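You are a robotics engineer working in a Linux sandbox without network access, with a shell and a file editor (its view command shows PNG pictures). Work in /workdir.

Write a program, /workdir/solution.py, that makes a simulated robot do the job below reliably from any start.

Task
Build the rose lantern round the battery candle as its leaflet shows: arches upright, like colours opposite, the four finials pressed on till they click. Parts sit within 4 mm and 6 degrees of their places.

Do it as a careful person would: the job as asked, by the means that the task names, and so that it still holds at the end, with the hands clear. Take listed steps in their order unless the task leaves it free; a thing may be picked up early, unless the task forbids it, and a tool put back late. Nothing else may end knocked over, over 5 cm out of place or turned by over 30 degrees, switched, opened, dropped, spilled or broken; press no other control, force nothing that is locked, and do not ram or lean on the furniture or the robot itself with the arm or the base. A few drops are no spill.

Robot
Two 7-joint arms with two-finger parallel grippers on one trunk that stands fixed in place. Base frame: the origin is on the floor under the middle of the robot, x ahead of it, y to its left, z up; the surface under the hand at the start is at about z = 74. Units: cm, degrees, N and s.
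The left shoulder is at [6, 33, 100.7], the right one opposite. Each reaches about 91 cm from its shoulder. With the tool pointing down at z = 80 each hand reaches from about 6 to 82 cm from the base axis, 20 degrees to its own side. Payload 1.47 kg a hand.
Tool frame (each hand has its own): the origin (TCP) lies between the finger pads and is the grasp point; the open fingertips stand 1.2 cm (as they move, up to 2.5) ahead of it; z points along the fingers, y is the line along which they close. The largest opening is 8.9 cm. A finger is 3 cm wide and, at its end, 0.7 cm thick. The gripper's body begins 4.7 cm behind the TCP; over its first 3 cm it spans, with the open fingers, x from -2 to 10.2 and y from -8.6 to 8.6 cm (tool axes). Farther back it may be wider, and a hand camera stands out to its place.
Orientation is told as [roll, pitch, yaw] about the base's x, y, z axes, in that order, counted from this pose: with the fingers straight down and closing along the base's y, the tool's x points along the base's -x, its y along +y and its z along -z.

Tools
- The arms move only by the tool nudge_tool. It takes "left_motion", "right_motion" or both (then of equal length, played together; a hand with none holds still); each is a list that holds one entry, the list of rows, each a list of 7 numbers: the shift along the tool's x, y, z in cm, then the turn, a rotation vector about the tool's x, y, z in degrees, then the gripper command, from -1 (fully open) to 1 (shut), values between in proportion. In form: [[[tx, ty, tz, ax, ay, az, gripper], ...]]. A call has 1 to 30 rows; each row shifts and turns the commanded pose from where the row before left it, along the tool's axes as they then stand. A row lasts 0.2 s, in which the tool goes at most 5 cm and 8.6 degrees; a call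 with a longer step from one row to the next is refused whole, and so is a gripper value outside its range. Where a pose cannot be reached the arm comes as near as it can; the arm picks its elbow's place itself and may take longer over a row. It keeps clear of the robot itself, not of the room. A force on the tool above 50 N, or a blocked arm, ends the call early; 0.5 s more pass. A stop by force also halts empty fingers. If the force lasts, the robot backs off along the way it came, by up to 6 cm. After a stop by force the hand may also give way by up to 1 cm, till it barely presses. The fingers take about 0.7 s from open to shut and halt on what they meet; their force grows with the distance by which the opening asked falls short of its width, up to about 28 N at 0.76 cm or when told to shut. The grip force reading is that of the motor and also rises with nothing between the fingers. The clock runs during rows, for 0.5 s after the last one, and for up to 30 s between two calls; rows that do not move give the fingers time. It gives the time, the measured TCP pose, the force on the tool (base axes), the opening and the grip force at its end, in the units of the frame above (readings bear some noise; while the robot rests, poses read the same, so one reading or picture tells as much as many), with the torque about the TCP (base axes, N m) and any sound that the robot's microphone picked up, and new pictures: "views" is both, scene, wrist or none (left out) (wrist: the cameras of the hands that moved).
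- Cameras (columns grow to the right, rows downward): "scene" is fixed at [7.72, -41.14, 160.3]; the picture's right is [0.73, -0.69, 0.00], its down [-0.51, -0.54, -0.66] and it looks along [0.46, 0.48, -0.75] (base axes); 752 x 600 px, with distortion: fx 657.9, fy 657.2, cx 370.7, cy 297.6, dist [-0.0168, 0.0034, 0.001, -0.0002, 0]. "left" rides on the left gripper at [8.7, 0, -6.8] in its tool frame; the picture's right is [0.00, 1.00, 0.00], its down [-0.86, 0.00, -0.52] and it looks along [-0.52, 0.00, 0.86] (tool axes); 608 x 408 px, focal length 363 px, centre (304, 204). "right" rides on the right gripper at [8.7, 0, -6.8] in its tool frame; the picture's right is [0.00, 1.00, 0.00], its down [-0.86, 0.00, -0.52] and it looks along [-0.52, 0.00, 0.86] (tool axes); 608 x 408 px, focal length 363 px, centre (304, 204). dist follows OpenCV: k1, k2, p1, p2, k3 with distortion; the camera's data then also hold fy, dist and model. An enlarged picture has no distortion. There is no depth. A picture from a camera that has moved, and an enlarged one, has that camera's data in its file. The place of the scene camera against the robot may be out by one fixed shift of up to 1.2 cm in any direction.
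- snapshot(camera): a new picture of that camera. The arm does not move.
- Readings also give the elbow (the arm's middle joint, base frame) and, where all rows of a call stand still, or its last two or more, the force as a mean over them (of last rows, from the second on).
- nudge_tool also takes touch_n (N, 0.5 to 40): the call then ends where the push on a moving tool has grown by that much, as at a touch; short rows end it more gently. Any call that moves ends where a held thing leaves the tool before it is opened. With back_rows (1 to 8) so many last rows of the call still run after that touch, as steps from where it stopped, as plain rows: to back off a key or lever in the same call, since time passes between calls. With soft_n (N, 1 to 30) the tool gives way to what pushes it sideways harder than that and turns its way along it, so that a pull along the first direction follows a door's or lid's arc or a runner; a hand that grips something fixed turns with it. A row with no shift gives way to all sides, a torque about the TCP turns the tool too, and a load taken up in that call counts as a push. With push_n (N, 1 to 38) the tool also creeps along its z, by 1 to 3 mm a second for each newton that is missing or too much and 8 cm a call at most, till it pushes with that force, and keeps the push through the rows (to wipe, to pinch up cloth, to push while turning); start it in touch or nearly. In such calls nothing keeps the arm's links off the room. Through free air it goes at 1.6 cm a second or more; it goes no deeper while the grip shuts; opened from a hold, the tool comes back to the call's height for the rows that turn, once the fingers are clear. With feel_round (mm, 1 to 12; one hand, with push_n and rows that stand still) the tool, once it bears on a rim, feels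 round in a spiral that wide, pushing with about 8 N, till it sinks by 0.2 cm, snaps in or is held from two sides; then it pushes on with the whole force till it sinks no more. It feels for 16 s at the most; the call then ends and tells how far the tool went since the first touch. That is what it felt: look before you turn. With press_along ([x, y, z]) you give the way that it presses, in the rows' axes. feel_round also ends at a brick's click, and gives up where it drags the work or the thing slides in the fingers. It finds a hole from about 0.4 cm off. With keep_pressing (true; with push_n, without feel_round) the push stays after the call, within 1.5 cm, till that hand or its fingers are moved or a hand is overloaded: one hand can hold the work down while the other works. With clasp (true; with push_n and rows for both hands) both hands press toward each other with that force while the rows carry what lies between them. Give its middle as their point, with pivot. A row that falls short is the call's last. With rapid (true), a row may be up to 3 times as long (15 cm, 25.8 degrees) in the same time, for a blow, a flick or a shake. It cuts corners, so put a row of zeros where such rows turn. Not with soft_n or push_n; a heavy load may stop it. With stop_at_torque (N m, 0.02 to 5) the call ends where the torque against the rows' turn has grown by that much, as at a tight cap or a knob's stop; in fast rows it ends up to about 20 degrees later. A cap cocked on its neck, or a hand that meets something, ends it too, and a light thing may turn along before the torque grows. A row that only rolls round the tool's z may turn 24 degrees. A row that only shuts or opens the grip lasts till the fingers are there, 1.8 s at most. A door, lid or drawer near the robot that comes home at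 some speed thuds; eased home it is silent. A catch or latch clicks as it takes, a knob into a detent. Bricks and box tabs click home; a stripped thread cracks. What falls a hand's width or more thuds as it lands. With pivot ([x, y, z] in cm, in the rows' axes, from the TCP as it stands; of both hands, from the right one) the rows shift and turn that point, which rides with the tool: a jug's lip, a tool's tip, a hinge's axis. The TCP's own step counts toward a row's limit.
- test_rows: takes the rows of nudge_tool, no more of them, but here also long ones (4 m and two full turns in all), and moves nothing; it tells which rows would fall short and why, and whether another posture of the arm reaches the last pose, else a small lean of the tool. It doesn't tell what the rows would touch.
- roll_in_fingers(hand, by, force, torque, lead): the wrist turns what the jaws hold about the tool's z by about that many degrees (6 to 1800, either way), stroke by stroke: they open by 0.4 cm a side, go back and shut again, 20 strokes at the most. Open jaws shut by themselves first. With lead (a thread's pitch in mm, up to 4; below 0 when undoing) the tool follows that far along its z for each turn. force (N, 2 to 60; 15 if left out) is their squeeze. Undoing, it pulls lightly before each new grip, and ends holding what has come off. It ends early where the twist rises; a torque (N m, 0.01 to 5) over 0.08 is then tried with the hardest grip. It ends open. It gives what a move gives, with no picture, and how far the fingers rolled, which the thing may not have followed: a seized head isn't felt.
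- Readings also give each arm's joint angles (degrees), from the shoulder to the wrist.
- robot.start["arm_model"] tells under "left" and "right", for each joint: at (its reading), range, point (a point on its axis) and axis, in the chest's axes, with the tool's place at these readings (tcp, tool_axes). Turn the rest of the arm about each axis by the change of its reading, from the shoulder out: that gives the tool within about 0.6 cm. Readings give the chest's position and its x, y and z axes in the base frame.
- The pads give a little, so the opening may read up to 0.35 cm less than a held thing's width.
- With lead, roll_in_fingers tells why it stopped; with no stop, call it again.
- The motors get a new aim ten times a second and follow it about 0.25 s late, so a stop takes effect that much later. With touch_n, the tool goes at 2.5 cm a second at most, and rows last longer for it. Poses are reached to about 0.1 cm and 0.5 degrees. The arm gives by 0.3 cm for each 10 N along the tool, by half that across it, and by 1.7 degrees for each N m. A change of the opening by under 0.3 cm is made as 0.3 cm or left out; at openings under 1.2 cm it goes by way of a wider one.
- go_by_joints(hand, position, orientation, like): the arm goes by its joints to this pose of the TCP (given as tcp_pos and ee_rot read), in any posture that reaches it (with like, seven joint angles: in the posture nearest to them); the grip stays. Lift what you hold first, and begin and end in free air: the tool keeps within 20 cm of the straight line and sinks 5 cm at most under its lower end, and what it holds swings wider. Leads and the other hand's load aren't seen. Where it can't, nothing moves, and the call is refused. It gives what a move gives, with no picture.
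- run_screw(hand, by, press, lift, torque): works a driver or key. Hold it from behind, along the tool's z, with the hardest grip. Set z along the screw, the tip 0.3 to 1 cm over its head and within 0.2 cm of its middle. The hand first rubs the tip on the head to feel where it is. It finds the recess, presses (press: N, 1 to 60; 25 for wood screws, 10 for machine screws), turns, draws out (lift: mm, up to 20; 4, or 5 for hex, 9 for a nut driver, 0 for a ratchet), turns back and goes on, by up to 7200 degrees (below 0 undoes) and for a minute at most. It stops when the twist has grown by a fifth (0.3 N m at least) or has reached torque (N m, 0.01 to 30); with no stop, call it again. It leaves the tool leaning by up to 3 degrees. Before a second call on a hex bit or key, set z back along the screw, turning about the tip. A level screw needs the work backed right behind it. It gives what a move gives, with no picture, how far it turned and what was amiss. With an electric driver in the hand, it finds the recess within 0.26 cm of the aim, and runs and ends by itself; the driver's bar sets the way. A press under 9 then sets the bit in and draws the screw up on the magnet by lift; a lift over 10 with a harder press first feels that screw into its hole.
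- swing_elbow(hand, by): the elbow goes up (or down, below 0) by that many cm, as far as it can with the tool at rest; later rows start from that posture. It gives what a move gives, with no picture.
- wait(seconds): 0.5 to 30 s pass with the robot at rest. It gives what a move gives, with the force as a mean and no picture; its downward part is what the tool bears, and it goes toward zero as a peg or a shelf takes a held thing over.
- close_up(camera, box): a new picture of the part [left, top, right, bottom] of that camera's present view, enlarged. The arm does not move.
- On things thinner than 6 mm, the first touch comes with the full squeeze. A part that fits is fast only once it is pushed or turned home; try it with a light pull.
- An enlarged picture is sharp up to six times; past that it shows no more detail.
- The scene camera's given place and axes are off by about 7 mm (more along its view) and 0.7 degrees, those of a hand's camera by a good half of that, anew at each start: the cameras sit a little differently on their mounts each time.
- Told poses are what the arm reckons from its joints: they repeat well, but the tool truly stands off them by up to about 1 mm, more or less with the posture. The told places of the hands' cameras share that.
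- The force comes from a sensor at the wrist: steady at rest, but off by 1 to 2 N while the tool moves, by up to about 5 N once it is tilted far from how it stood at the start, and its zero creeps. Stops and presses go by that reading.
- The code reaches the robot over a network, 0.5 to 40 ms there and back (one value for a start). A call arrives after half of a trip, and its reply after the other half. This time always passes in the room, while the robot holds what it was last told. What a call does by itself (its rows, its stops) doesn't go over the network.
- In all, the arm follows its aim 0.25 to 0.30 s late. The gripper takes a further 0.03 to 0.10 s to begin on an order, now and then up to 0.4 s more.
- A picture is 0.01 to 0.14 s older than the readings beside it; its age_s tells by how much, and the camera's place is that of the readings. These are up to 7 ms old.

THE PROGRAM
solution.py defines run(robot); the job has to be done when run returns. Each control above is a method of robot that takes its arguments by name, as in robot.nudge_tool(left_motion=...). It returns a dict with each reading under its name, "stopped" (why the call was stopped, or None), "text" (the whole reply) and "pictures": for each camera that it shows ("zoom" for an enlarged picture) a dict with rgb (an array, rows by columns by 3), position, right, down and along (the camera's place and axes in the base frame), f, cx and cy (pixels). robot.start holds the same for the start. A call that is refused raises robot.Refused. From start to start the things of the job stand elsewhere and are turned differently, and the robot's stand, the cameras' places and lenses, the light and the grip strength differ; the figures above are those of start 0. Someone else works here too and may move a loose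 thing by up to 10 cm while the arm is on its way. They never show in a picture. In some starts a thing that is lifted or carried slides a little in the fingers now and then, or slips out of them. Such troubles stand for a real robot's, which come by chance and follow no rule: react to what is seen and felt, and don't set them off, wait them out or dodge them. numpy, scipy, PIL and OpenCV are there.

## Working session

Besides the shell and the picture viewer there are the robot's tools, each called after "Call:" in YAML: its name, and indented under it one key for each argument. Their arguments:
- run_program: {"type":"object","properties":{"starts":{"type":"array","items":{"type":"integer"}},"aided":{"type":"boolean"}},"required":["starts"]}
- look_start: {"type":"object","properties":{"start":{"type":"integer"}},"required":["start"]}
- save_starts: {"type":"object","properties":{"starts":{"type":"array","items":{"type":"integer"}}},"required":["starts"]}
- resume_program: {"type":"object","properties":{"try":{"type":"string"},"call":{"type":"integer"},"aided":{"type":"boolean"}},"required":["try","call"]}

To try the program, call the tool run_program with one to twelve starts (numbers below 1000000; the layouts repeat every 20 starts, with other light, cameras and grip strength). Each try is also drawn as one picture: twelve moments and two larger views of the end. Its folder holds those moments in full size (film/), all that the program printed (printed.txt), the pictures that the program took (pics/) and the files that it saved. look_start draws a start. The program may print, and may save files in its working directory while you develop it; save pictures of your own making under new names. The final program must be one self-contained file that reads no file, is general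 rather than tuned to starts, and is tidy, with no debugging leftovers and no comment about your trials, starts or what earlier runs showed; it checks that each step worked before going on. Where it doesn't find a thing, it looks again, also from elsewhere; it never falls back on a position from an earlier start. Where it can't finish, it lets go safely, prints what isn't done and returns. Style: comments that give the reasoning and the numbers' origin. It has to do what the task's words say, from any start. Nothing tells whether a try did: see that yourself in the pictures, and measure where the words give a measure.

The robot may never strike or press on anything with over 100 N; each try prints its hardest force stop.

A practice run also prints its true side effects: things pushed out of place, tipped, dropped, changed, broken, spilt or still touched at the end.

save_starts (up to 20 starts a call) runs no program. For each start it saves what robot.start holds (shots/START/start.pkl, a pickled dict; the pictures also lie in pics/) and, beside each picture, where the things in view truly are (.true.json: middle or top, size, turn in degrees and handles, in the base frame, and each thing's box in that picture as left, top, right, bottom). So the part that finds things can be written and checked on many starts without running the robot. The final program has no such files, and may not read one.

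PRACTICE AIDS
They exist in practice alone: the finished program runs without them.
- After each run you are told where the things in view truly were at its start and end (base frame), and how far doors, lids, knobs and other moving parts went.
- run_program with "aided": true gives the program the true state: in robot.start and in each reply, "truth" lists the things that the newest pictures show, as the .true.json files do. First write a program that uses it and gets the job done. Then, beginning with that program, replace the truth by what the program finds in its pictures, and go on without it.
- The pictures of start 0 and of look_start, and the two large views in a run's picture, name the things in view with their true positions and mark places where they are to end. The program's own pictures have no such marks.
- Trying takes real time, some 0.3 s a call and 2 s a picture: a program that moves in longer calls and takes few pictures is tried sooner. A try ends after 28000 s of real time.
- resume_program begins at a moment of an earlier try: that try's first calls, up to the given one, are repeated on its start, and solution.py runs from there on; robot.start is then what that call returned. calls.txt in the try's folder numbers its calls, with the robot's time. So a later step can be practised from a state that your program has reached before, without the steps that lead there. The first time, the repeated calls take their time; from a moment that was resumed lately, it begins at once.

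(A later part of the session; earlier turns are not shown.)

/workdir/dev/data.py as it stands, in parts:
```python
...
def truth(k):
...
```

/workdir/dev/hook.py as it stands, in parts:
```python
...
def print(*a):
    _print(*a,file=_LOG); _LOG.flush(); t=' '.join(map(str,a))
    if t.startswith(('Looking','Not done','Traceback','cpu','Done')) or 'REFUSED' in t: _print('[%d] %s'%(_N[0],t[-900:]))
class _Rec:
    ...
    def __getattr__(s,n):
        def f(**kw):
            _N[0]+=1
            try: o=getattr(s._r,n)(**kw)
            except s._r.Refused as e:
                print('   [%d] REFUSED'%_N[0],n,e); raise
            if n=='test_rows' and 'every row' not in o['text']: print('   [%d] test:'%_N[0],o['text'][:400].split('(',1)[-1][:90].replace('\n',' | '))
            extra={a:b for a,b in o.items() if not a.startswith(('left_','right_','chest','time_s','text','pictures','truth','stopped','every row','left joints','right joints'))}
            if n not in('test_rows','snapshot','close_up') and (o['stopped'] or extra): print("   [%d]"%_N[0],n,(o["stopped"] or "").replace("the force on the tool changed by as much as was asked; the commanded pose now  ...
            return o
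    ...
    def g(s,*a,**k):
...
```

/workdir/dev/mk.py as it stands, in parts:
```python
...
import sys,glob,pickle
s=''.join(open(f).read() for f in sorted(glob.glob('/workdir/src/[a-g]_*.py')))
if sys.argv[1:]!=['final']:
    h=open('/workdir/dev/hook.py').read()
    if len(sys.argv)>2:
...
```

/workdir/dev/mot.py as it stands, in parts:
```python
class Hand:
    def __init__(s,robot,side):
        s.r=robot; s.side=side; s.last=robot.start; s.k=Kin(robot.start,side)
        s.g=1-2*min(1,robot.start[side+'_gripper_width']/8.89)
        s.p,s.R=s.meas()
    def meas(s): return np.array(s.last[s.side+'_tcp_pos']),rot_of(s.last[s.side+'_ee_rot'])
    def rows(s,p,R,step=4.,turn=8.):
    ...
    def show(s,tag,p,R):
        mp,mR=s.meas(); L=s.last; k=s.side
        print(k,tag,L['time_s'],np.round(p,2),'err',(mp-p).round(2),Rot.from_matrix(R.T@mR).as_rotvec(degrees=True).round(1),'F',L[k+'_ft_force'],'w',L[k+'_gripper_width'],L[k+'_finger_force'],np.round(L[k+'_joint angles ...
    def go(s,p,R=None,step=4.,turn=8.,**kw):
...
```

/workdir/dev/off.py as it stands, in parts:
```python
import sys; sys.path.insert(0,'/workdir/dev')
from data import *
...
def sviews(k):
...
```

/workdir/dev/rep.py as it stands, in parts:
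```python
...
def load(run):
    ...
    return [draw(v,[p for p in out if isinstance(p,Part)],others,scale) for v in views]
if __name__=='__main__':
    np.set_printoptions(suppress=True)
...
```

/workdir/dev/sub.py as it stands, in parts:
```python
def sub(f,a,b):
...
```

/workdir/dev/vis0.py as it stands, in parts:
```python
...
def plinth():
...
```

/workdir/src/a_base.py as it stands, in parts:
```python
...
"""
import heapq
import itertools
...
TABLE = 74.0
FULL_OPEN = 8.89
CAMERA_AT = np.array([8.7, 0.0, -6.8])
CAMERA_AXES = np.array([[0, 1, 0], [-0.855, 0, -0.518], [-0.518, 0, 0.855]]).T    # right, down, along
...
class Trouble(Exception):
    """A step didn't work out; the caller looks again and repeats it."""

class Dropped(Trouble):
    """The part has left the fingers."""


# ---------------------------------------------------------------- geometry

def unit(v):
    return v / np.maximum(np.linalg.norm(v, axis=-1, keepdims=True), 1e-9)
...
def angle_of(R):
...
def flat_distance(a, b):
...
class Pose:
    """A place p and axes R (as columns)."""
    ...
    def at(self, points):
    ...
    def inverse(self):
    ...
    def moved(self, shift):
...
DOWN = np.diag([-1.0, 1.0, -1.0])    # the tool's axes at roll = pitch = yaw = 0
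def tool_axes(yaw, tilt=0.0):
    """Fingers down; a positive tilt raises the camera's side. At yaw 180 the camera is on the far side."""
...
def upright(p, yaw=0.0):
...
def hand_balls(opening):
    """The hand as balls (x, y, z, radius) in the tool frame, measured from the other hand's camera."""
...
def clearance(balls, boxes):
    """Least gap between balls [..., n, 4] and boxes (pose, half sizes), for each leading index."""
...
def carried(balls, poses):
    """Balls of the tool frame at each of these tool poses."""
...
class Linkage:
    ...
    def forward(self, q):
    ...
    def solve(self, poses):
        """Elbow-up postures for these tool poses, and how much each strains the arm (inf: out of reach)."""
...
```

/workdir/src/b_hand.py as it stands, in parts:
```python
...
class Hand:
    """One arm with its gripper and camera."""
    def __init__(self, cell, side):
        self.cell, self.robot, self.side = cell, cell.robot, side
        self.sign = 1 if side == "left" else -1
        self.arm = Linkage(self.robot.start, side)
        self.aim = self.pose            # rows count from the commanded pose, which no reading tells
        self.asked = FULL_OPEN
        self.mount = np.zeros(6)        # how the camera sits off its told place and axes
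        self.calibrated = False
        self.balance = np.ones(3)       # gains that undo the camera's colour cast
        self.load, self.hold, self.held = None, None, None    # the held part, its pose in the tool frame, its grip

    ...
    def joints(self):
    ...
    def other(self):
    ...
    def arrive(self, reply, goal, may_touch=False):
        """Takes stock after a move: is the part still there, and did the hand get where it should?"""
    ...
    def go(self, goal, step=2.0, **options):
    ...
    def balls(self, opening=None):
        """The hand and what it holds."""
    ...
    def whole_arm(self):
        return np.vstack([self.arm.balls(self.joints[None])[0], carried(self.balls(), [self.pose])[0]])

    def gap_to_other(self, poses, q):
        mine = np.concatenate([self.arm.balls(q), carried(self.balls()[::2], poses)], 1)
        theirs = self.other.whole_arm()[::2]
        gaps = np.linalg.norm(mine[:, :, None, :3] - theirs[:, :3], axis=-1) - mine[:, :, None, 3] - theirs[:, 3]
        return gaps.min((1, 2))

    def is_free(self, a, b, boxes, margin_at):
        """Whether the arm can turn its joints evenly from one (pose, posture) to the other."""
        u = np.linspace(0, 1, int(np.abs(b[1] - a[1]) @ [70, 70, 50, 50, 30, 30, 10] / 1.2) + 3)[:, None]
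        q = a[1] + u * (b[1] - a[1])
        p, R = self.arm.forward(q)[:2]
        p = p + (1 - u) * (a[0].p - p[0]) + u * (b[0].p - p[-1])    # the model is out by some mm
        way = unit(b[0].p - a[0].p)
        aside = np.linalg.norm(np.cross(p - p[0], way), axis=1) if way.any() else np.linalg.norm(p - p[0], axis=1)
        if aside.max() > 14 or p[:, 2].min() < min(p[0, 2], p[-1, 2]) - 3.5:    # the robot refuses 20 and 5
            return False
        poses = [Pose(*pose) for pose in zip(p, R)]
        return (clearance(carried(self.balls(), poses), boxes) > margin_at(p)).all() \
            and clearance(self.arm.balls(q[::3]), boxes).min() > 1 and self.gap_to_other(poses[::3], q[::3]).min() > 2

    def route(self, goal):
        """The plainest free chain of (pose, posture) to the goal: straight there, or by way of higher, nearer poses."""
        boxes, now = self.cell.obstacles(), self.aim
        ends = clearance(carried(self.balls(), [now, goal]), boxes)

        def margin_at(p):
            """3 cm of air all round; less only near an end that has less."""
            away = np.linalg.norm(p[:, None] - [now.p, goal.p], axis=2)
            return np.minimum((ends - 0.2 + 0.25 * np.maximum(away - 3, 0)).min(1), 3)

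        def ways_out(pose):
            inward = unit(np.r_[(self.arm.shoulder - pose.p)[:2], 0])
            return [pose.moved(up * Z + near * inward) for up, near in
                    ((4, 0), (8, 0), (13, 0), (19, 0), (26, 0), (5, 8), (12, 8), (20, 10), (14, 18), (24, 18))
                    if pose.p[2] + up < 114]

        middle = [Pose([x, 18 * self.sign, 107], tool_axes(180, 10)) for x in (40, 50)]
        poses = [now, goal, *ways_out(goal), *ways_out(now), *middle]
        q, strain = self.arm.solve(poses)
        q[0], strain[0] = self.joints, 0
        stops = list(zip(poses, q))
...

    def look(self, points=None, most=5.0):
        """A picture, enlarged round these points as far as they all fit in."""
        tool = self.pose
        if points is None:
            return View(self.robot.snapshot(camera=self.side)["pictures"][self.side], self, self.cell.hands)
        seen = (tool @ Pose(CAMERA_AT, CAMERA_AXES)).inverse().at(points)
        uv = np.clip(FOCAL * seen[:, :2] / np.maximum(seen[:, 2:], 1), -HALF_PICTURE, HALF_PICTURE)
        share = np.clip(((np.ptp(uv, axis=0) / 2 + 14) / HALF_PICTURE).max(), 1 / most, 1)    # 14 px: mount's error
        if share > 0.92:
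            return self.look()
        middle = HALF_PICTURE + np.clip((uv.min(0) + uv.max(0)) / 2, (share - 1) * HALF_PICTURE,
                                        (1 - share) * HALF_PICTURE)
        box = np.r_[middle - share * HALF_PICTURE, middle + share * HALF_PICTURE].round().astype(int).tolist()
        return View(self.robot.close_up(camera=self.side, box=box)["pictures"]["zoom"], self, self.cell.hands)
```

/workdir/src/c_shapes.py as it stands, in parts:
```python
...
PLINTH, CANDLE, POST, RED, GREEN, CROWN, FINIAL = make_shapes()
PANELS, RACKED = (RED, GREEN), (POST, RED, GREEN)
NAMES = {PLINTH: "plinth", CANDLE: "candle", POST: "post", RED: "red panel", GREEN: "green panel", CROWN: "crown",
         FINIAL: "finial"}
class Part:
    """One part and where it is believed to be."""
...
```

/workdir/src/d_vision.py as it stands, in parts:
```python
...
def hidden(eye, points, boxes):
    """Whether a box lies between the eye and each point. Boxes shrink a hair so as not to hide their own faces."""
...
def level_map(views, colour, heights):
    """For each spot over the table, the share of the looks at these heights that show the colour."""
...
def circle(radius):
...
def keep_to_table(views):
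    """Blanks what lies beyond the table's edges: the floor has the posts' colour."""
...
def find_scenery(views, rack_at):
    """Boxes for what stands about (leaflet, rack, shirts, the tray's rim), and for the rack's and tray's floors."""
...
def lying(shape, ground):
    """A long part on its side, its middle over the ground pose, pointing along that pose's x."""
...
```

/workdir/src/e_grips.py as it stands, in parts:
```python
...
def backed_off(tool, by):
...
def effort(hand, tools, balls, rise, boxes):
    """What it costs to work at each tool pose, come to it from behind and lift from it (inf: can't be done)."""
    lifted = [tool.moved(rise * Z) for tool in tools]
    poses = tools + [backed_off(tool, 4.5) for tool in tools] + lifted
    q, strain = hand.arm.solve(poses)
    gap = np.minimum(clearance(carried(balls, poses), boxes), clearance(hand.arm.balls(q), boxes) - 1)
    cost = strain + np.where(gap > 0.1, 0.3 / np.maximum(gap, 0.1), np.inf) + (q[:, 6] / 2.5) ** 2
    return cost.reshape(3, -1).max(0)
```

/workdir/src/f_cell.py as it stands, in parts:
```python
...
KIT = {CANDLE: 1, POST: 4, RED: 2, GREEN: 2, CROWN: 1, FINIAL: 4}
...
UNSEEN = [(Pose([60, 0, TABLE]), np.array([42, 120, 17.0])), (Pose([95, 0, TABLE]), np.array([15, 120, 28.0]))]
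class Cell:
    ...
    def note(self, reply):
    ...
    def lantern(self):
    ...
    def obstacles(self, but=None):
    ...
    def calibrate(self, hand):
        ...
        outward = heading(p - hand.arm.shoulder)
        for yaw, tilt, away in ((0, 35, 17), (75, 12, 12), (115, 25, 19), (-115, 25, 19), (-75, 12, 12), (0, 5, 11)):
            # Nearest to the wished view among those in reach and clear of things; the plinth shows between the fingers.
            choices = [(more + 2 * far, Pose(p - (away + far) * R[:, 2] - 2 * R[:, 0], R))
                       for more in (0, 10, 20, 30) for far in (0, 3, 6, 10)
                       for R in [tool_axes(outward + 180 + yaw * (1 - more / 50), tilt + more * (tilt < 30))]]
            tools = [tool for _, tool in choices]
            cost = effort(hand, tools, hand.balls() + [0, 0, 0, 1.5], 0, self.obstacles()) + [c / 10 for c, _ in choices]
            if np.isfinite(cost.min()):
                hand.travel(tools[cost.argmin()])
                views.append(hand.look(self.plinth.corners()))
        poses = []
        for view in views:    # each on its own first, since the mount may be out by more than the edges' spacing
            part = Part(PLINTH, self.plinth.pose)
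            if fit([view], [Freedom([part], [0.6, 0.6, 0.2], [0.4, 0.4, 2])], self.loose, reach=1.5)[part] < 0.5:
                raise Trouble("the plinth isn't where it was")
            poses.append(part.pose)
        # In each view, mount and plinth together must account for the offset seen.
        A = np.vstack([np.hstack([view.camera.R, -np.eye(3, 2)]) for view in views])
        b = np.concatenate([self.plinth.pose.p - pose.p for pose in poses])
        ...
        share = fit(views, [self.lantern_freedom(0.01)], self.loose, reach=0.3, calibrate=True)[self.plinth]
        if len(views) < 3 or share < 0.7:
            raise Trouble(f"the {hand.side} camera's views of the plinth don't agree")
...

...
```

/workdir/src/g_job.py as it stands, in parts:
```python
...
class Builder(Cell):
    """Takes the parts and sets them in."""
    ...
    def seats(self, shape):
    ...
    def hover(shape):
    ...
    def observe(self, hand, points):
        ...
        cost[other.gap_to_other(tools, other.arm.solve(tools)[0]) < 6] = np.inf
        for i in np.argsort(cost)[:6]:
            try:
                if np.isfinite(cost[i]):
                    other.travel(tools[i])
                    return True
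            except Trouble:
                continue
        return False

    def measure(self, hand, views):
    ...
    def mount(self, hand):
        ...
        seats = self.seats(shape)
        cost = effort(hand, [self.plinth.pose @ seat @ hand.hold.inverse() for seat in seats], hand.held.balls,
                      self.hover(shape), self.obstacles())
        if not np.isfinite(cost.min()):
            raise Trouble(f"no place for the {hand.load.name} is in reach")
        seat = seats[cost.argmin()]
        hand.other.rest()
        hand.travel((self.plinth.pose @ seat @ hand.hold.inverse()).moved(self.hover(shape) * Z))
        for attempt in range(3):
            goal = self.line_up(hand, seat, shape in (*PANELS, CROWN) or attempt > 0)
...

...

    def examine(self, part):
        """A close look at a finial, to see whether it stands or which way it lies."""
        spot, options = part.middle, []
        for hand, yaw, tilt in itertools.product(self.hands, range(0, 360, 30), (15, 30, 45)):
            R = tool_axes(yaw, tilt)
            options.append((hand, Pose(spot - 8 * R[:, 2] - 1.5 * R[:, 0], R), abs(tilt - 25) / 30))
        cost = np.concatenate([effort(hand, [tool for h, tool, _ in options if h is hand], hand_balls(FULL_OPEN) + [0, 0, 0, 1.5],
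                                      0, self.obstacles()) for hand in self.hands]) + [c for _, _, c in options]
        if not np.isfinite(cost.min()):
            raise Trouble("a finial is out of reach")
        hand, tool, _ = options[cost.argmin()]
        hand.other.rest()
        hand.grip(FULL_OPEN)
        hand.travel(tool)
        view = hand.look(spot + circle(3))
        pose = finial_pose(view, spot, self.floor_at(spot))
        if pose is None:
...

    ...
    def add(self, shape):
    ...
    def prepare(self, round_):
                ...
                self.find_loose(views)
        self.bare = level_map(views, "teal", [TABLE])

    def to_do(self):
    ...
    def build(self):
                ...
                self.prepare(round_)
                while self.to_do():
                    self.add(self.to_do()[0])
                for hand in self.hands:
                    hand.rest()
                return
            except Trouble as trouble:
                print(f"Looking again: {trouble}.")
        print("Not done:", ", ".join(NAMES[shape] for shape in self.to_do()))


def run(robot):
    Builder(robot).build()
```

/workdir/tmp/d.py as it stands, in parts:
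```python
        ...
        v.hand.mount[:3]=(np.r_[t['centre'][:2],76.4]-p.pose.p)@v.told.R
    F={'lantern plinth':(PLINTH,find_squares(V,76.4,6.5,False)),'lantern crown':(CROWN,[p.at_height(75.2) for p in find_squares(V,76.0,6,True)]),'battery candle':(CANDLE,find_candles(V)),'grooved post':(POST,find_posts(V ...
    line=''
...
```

View /workdir/tmp/a.png

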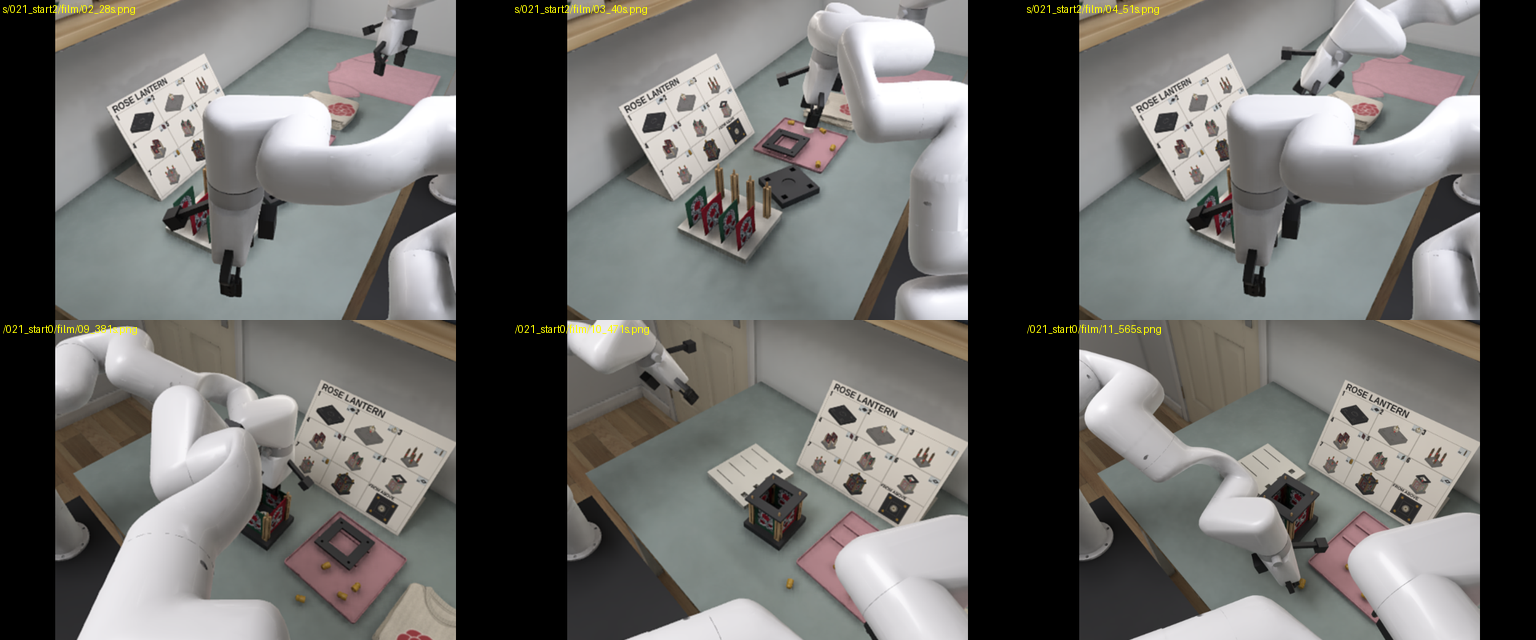

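```bash
cd /workdir && python - <<'EOF'
import sys; sys.path.insert(0,'dev')
from sub import sub
sub('src/a_base.py','''class Dropped(Trouble):
    """The part has left the fingers."""
''','''class Dropped(Trouble):
    """The part has left the fingers."""


class NoWay(Trouble):
    """An arm can't get to a pose. Nothing was disturbed, so another pose can be tried at once."""
''')
s=open('src/b_hand.py').read()
a=s.index('    def gap_to_other'); b=s.index('    def look(')
s=s[:a]+'''    def gap_to_other(self, poses, q):
        mine = np.concatenate([self.arm.balls(q), carried(self.balls()[::2], poses)], 1)
        theirs = self.other.whole_arm()
        gaps = np.linalg.norm(mine[:, :, None, :3] - theirs[:, :3], axis=-1) - mine[:, :, None, 3] - theirs[:, 3]
        return gaps.min((1, 2))

    def is_free(self, a, b, boxes, margin_at):
        """Whether the arm can turn its joints evenly from one (pose, posture) to the other."""
        u = np.linspace(0, 1, int(np.abs(b[1] - a[1]) @ [70, 70, 50, 50, 30, 30, 10] / 1.2) + 3)[:, None]
        q = a[1] + u * (b[1] - a[1])
        p, R = self.arm.forward(q)[:2]
        p = p + (1 - u) * (a[0].p - p[0]) + u * (b[0].p - p[-1])    # the model is out by some mm
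        way = unit(b[0].p - a[0].p)
        aside = np.linalg.norm(np.cross(p - p[0], way), axis=1) if way.any() else np.linalg.norm(p - p[0], axis=1)
        if aside.max() > 14 or p[:, 2].min() < min(p[0, 2], p[-1, 2]) - 3.5:    # the robot refuses 20 and 5
            return False
        poses = [Pose(*pose) for pose in zip(p, R)]
        if (clearance(carried(self.balls(), poses), boxes) < margin_at(p)).any():
            return False
        gap = self.gap_to_other(poses[::3], q[::3])
        return clearance(self.arm.balls(q[::3]), boxes).min() > 1 and gap.min() > min(gap[0] - 0.5, 4)

    def route(self, goal, air, refused):
        """The plainest free chain of (pose, posture) to the goal: straight there, or by way of higher, nearer poses."""
        boxes, now = self.cell.obstacles(), self.aim
        ends = clearance(carried(self.balls(), [now, goal]), boxes)

        def margin_at(p):
            """So much air all round; less only near an end that has less."""
            away = np.linalg.norm(p[:, None] - [now.p, goal.p], axis=2)
            return np.minimum((ends - 0.2 + air / 12 * np.maximum(away - 3, 0)).min(1), air)

        def ways_out(pose):
            inward = unit(np.r_[(self.arm.shoulder - pose.p)[:2], 0])
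            outs = [pose.moved(up * Z + near * inward) for up, near in
                    ((4, 0), (8, 0), (13, 0), (19, 0), (26, 0), (5, 8), (12, 8), (20, 10), (14, 18), (24, 18))]
            return [out for out in outs + [backed_off(pose, 6), backed_off(pose, 12)] if out.p[2] < 114]

        middle = [Pose([x, y * self.sign, 107], tool_axes(180 + yaw * self.sign, 10))
                  for x, y, yaw in ((40, 18, 0), (50, 18, 0), (45, 0, -30), (42, 35, 10))]
        poses = [now, goal, *ways_out(goal), *ways_out(now), *middle]
        q, strain = self.arm.solve(poses)
        q[0], strain[0] = self.joints, 0
        stops = list(zip(poses, q))
        # Dijkstra's search; a leg is only checked when its turn comes.
        queue, done = [(0.0, [0])], set()
        while queue and np.isfinite(strain[1]):
            cost, chain = heapq.heappop(queue)
            i = chain[-1]
            if i in done or i and (any(np.allclose([poses[k].p for k in chain[-2:]], leg, atol=1) for leg in refused)
                                   or not self.is_free(stops[chain[-2]], stops[i], boxes, margin_at)):
                continue
            if i == 1:
                return [stops[k] for k in chain[1:]]
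            done.add(i)
            for k in set(np.flatnonzero(np.isfinite(strain))) - done:
                heapq.heappush(queue, (cost + 0.5 + np.linalg.norm(q[k] - q[i]), chain + [k]))
        return []

    def travel(self, goal):
        """Goes through free air by its joints, so that the arm ends in the posture that was planned."""
        refused = []
        while len(refused) < 4 and (chain := self.route(goal, 3, refused) or self.route(goal, 1.5, refused)):
            for pose, q in chain:
                try:
                    reply = self.cell.note(self.robot.go_by_joints(
                        hand=self.side, position=pose.p.tolist(), like=np.degrees(q).tolist(),
                        orientation=Rotation.from_matrix(pose.R @ DOWN).as_euler("xyz", degrees=True).tolist()))
                except self.robot.Refused:
                    refused.append([self.aim.p, pose.p])
                    break
                self.arrive(reply, pose)
            else:
                return
        self.shunned.append(goal)
        raise NoWay(f"the {self.side} hand has no free way")

    def travel_to_best(self, tools, costs):
        """Goes to the cheapest of these poses that there is a way to, and gives its index."""
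        for i in np.argsort(costs)[:8]:
            if np.isfinite(costs[i]):
                with contextlib.suppress(NoWay):
                    self.travel(tools[i])
                    return i
        raise NoWay(f"the {self.side} hand has no free way")

    def rest(self):
        """Out of the other arm's way, on its own side."""
        goal = Pose([30, 54 * self.sign, 104], tool_axes(180 + 40 * self.sign))
        if np.linalg.norm(self.aim.p - goal.p) > 1:
            self.travel(goal)

'''+s[b:]
s=s.replace('''        return np.vstack([self.arm.balls(self.joints[None])[0], carried(self.balls(), [self.pose])[0]])''','''        return np.vstack([self.arm.balls(self.joints[None])[0], carried(self.balls()[::2], [self.pose])[0],
                          [[*(self.arm.shoulder - down * Z), 8] for down in range(0, 40, 8)]])    # its pedestal''')
s=s.replace('''        self.calibrated = False
''','''        self.calibrated = False
        self.shunned = []               # poses that there was no way to
''')
open('src/b_hand.py','w').write(s)
sub('src/a_base.py','import heapq','import contextlib\nimport heapq')
sub('src/e_grips.py','''    return cost.reshape(3, -1).max(0)''','''    # A wrist far over on the other side gets in the other arm's way.
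    across = np.array([-hand.sign * backed_off(tool, 20).p[1] for tool in tools])
    failed = [sum(np.linalg.norm(tool.p - bad.p) < 16 and angle_of(tool.R.T @ bad.R) < 12 for bad in hand.shunned)
              for tool in tools]
    return cost.reshape(3, -1).max(0) + (np.maximum(across, 0) / 18) ** 2 + 5 * np.array(failed)''')
sub('src/f_cell.py','''            if np.isfinite(cost.min()):
                hand.travel(tools[cost.argmin()])
''','''            with contextlib.suppress(NoWay):
                hand.travel_to_best(tools, cost)
''')
sub('src/f_cell.py','''        poses = []
        for view in views:    # each''','''        if len(views) < 3:
            raise NoWay(f"the {hand.side} hand can't get round the plinth")
        poses = []
        for view in views:    # each''')
sub('src/f_cell.py','if len(views) < 3 or share < 0.7:','if share < 0.7:')
sub('src/g_job.py','''        for i in np.argsort(cost)[:6]:
            try:
                if np.isfinite(cost[i]):
                    other.travel(tools[i])
                    return True
            except Trouble:
                continue
        return False
''','''        with contextlib.suppress(NoWay):
            other.travel_to_best(tools, cost)
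            return True
        return False
''')
sub('src/g_job.py','''        cost = effort(hand, [self.plinth.pose @ seat @ hand.hold.inverse() for seat in seats], hand.held.balls,
                      self.hover(shape), self.obstacles())
        if not np.isfinite(cost.min()):
            raise Trouble(f"no place for the {hand.load.name} is in reach")
        seat = seats[cost.argmin()]
        hand.other.rest()
        hand.travel((self.plinth.pose @ seat @ hand.hold.inverse()).moved(self.hover(shape) * Z))
''','''        tools = [self.plinth.pose @ seat @ hand.hold.inverse() for seat in seats]
        hand.other.rest()
        seat = seats[hand.travel_to_best([tool.moved(self.hover(shape) * Z) for tool in tools],
                                         effort(hand, tools, hand.held.balls, self.hover(shape), self.obstacles()))]
''')
sub('src/g_job.py','''        if not np.isfinite(cost.min()):
            raise Trouble(f"there is no room to put the {hand.load.name} down")
        goal = tools[cost.argmin()]
        hand.travel(goal.moved(3 * Z))
''','''        goal = tools[hand.travel_to_best([tool.moved(3 * Z) for tool in tools], cost)]
''')
sub('src/g_job.py','''        spot, options = part.middle, []
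        for hand, yaw, tilt in itertools.product(self.hands, range(0, 360, 30), (15, 30, 45)):
            R = tool_axes(yaw, tilt)
            options.append((hand, Pose(spot - 8 * R[:, 2] - 1.5 * R[:, 0], R), abs(tilt - 25) / 30))
        cost = np.concatenate([effort(hand, [tool for h, tool, _ in options if h is hand], hand_balls(FULL_OPEN) + [0, 0, 0, 1.5],
                                      0, self.obstacles()) for hand in self.hands]) + [c for _, _, c in options]
        if not np.isfinite(cost.min()):
            raise Trouble("a finial is out of reach")
        hand, tool, _ = options[cost.argmin()]
        hand.other.rest()
        hand.grip(FULL_OPEN)
        hand.travel(tool)
        view = hand.look(spot + circle(3))
''','''        spot = part.middle
        view = self.look_at(spot + circle(3))
''')
sub('src/g_job.py','''    def examine(self, part):''','''    def look_at(self, points):
        """A close picture of these points, by the hand that gets there more easily."""
        spot, away = points.mean(0), 5 + np.linalg.norm(points - points.mean(0), axis=1).max()
        turns = list(itertools.product(range(0, 360, 30), (0, 15, 30, 45), (0, 7)))
        tools = [Pose(spot - (away + more) * R[:, 2] - 1.5 * R[:, 0], R)
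                 for yaw, tilt, more in turns for R in [tool_axes(yaw, tilt)]]
        wish = np.array([abs(tilt - 20) / 30 + more / 5 for _, tilt, more in turns])
        wish += [5 * hidden(tool.at(CAMERA_AT), points, [box for part in self.lantern() for box in part.boxes()]).mean()
                 for tool in tools]
        costs = {hand: effort(hand, tools, hand_balls(FULL_OPEN) + [0, 0, 0, 1.5], 0, self.obstacles()) + wish
                 for hand in self.hands if not hand.load}
        hand = min(costs, key=lambda hand: costs[hand].min())
        hand.other.rest()
        hand.grip(FULL_OPEN)
        hand.travel_to_best(tools, costs[hand])
        return hand.look(points)

    def examine(self, part):''')
sub('src/g_job.py','''                while self.to_do():
                    self.add(self.to_do()[0])
''','''                while self.to_do():
                    for left in (3, 2, 1, 0):
                        try:
                            self.add(self.to_do()[0])
                            break
                        except NoWay:
                            if not left:
                                raise
                    for hand in self.hands:
                        hand.shunned = []
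''')
sub('dev/hook.py',"'REFUSED' in t: _print","0: _print")
EOF
cat > dev/plan.py <<'EOF'
"""plan.py K...: runs the job's planning on layouts with ideal perception and motion"""
import sys,pickle,time,glob
sys.path.insert(0,'/workdir/dev')
from data import *
import off
exec(''.join(open(f).read() for f in sorted(glob.glob('/workdir/src/[a-g]_*.py'))))
np.set_printoptions(suppress=True,linewidth=200)
V=0
class Rob:
    class Refused(Exception): pass
    def __init__(s,k):
        s.start=pickle.load(open('/workdir/shots/%d/start.pkl'%k,'rb')); s.state={a:b for a,b in s.start.items() if a!='pictures'}; s.state['stopped']=None; s.n=0
    def put(s,side,pose,q):
        s.state[side+'_tcp_pos']=pose.p; s.state[side+'_ee_rot']=Rotation.from_matrix(pose.R@DOWN).as_euler('xyz',degrees=True); s.state[side+'_joint angles']=np.degrees(q); return s.state
    def go_by_joints(s,hand,position,like,orientation):
        s.n+=1; return s.put(hand,Pose(position,Rotation.from_euler('xyz',orientation,degrees=True).as_matrix()@DOWN),np.radians(like))
LOG=[]
def follow(h,poses,**o):
    q,st=h.arm.solve(poses)
    if not np.isfinite(st).all() and h.cell.scenery is not UNSEEN: LOG.append('UNREACH %s %s'%(h.side,poses[-1].p.round()))
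    h.cell.note(h.robot.put(h.side,poses[-1],q[-1])); h.aim=poses[-1]; return False
def grip(h,w):
    h.asked=w; h.robot.state[h.side+'_gripper_width']=w if w else h.cell.want; h.cell.note(h.robot.state)
Hand.follow=follow; Hand.grip=grip; Hand.look=lambda h,*a:type('V',(),dict(slack=np.zeros(6),camera=h.pose@Pose(CAMERA_AT,CAMERA_AXES),hand=h))()
class One(dict):
    def __missing__(s,k): return 1.0
fit=lambda *a,**k:One()
trace=lambda *a:None
_pr=print
print=lambda *a: LOG.append(' '.join(map(str,a))) if not str(a[0]).startswith('   ') else None
_pick=Builder.pick
def pick(s,hand,part,pose,g):
    s.want=g.width; t=pose@g.pose; LOG.append('%s:%s%d'%(part.name[:4],hand.side[0],round(np.degrees(np.arcsin(t.R[2,0]))))); return _pick(s,hand,part,pose,g)
Builder.pick=pick
def lower(s,h,goal,m): h.go(goal); LOG[-1]+='(%.1f)'%h.arm.solve([goal])[1][0]; return 0
Builder.lower=lower; Builder.press_home=lambda *a:True
_obs=Builder.observe
def obs(s,h,p):
    r=_obs(s,h,p)
    if not r: LOG.append('NOWATCH')
    return r
Builder.observe=obs
_tr=Hand.travel
def tr(h,g):
    try: _tr(h,g)
    except NoWay: LOG.append('noway[%s %s>%s y%d]'%(h.side[0],h.aim.p.round().astype(int),g.p.round().astype(int),g.yaw)); raise
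Hand.travel=tr
def setup(k,seed=0):
    rng=np.random.default_rng(k+100*seed); job=Builder(Rob(k)); T=truth(k); views=off.sviews(k); off.keep_to_table(views)
    by={'grooved post':POST,'red window panel':RED,'green window panel':GREEN,'lantern crown':CROWN,'battery candle':CANDLE,'finial':FINIAL}
    loose=[]
    for t in T:
        c=np.array(t['centre'])
        if 'plinth' in t['name']: pl=Part(PLINTH,upright([*c[:2],76.4],t['yaw']))
        elif t['name'] in by:
            sh=by[t['name']]; z=t['foot_top_z'][0]
            pose=upright([*c[:2],z],t['yaw']) if t['tilt']<45 else lying(sh,upright([*c[:2],74.4 if c[2]>75 else 74],rng.uniform(0,360)))
            loose.append(Part(sh,pose))
    rack=np.mean([p.pose.p for p in loose if p.shape in RACKED],0)
    sc,fl=off.find_scenery(views,rack); cv=lambda L:[(Pose(p.p,p.R),h) for p,h in L]
    bare=off.level_map(views,'teal',[TABLE]); first=[1]
    def look_round(r):
        for h in job.hands:
            if not h.load: h.other.rest(); h.grip(FULL_OPEN); h.travel(Pose([46,29*h.sign,104],tool_axes(180,27)))
    def find_plinth(v): job.plinth=job.plinth or pl
    def find_loose(v):
        if first: job.loose=loose; first.clear()
        job.scenery,job.floors=cv(sc),cv(fl)
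    job.look_round,job.find_plinth,job.find_loose=look_round,find_plinth,find_loose
    globals()['level_map']=lambda *a:bare
    globals()['finial_pose']=lambda v,spot,fl:min((p for p in job.loose if p.shape is FINIAL),key=lambda p:flat_distance(p.middle,spot)).pose
    return job,loose
if __name__=='__main__':
    for k in map(int,sys.argv[1:]):
        LOG.clear(); t=time.time(); job,loose=setup(k%20,k//20)
        for sh in KIT:
            n=sum(p.shape is sh for p in loose)
            if n!=KIT[sh]: LOG.append('(%d %s)'%(n,NAMES[sh])); 
        keep=dict(KIT); KIT.update({sh:sum(p.shape is sh for p in loose) for sh in KIT})
        job.build(); KIT.update(keep); _pr(k,'%ds %d legs'%(time.time()-t,job.robot.n),' '.join(LOG),flush=True)
EOF
export OMP_NUM_THREADS=1 OPENBLAS_NUM_THREADS=1; (python dev/plan.py 0 2 4 > tmp/p1.txt 2>&1 & python dev/plan.py 9 12 1 > tmp/p2.txt 2>&1; wait); cat tmp/p1.txt tmp/p2.txt
```

```text
0 92s 211 legs cand:r0(0.0) post:l0(0.0) post:l0(0.0) post:l0(0.0) post:l0(0.0) red :l0(0.0) red :l0(0.0) gree:l0(0.0) gree:l0(0.0) crow:r0(0.0) fini:r0 fini:r0 fini:r0 Looking again: no finial can be reached. fini:r0 fini:r0 fini:r0 Looking again: no finial can be reached. fini:r0 fini:r0 fini:r0 Looking again: no finial can be reached. fini:r0 fini:r0 fini:r0 Looking again: no finial can be reached. Not done: finial, finial, finial, finial
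2 36s 98 legs cand:r0(0.0) post:l0(0.0) post:l0(0.0) post:r0(0.0) post:r0(0.0) red :l0(0.0) red :l0(0.0) gree:l0(0.0) gree:l0(0.0) crow:r0(0.0) Looking again: a finial can't be reached. Looking again: a finial can't be reached. Looking again: a finial can't be reached. Looking again: a finial can't be reached. Not done: finial, finial, finial, finial
4 60s 151 legs cand:r0(0.0) post:l0(0.0) post:l0(0.0) post:l0(0.0) post:l15(0.0) red :l0(0.0) red :l18(0.0) gree:l0(0.0) gree:l18(0.0) crow:r15(0.0) fini:r0 fini:l60 fini:l0(0.0) fini:r0 fini:r60 fini:l16(0.0) fini:r0 fini:l60 fini:l0(0.0) fini:r0 fini:r60 fini:l16(0.0)
9 24s 76 legs cand:r20(0.0) post:r0(0.0) post:r0(0.0) post:r15(0.0) post:r27(0.0) red :r18(0.0) red :l33(0.0) gree:r18(0.0) Looking again: no green panel can be reached. Looking again: no green panel can be reached. Looking again: no green panel can be reached. Looking again: no green panel can be reached. Not done: green panel, crown, finial, finial, finial, finial
12 33s 90 legs cand:r20(0.0) post:l0(0.0) post:l0(0.0) post:l0(0.0) post:l15(0.0) red :l0(0.0) red :l0(0.0) gree:l0(0.0) gree:l0(0.0) crow:r0(0.0) Looking again: a finial can't be reached. Looking again: a finial can't be reached. Looking again: a finial can't be reached. Looking again: a finial can't be reached. Not done: finial, finial, finial, finial
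1 8s 36 legs Looking again: no candle can be reached. Looking again: no candle can be reached. Looking again: no candle can be reached. Looking again: no candle can be reached. Not done: candle, post, post, post, post, red panel, red panel, green panel, green panel, crown, finial, finial, finial, finial
```

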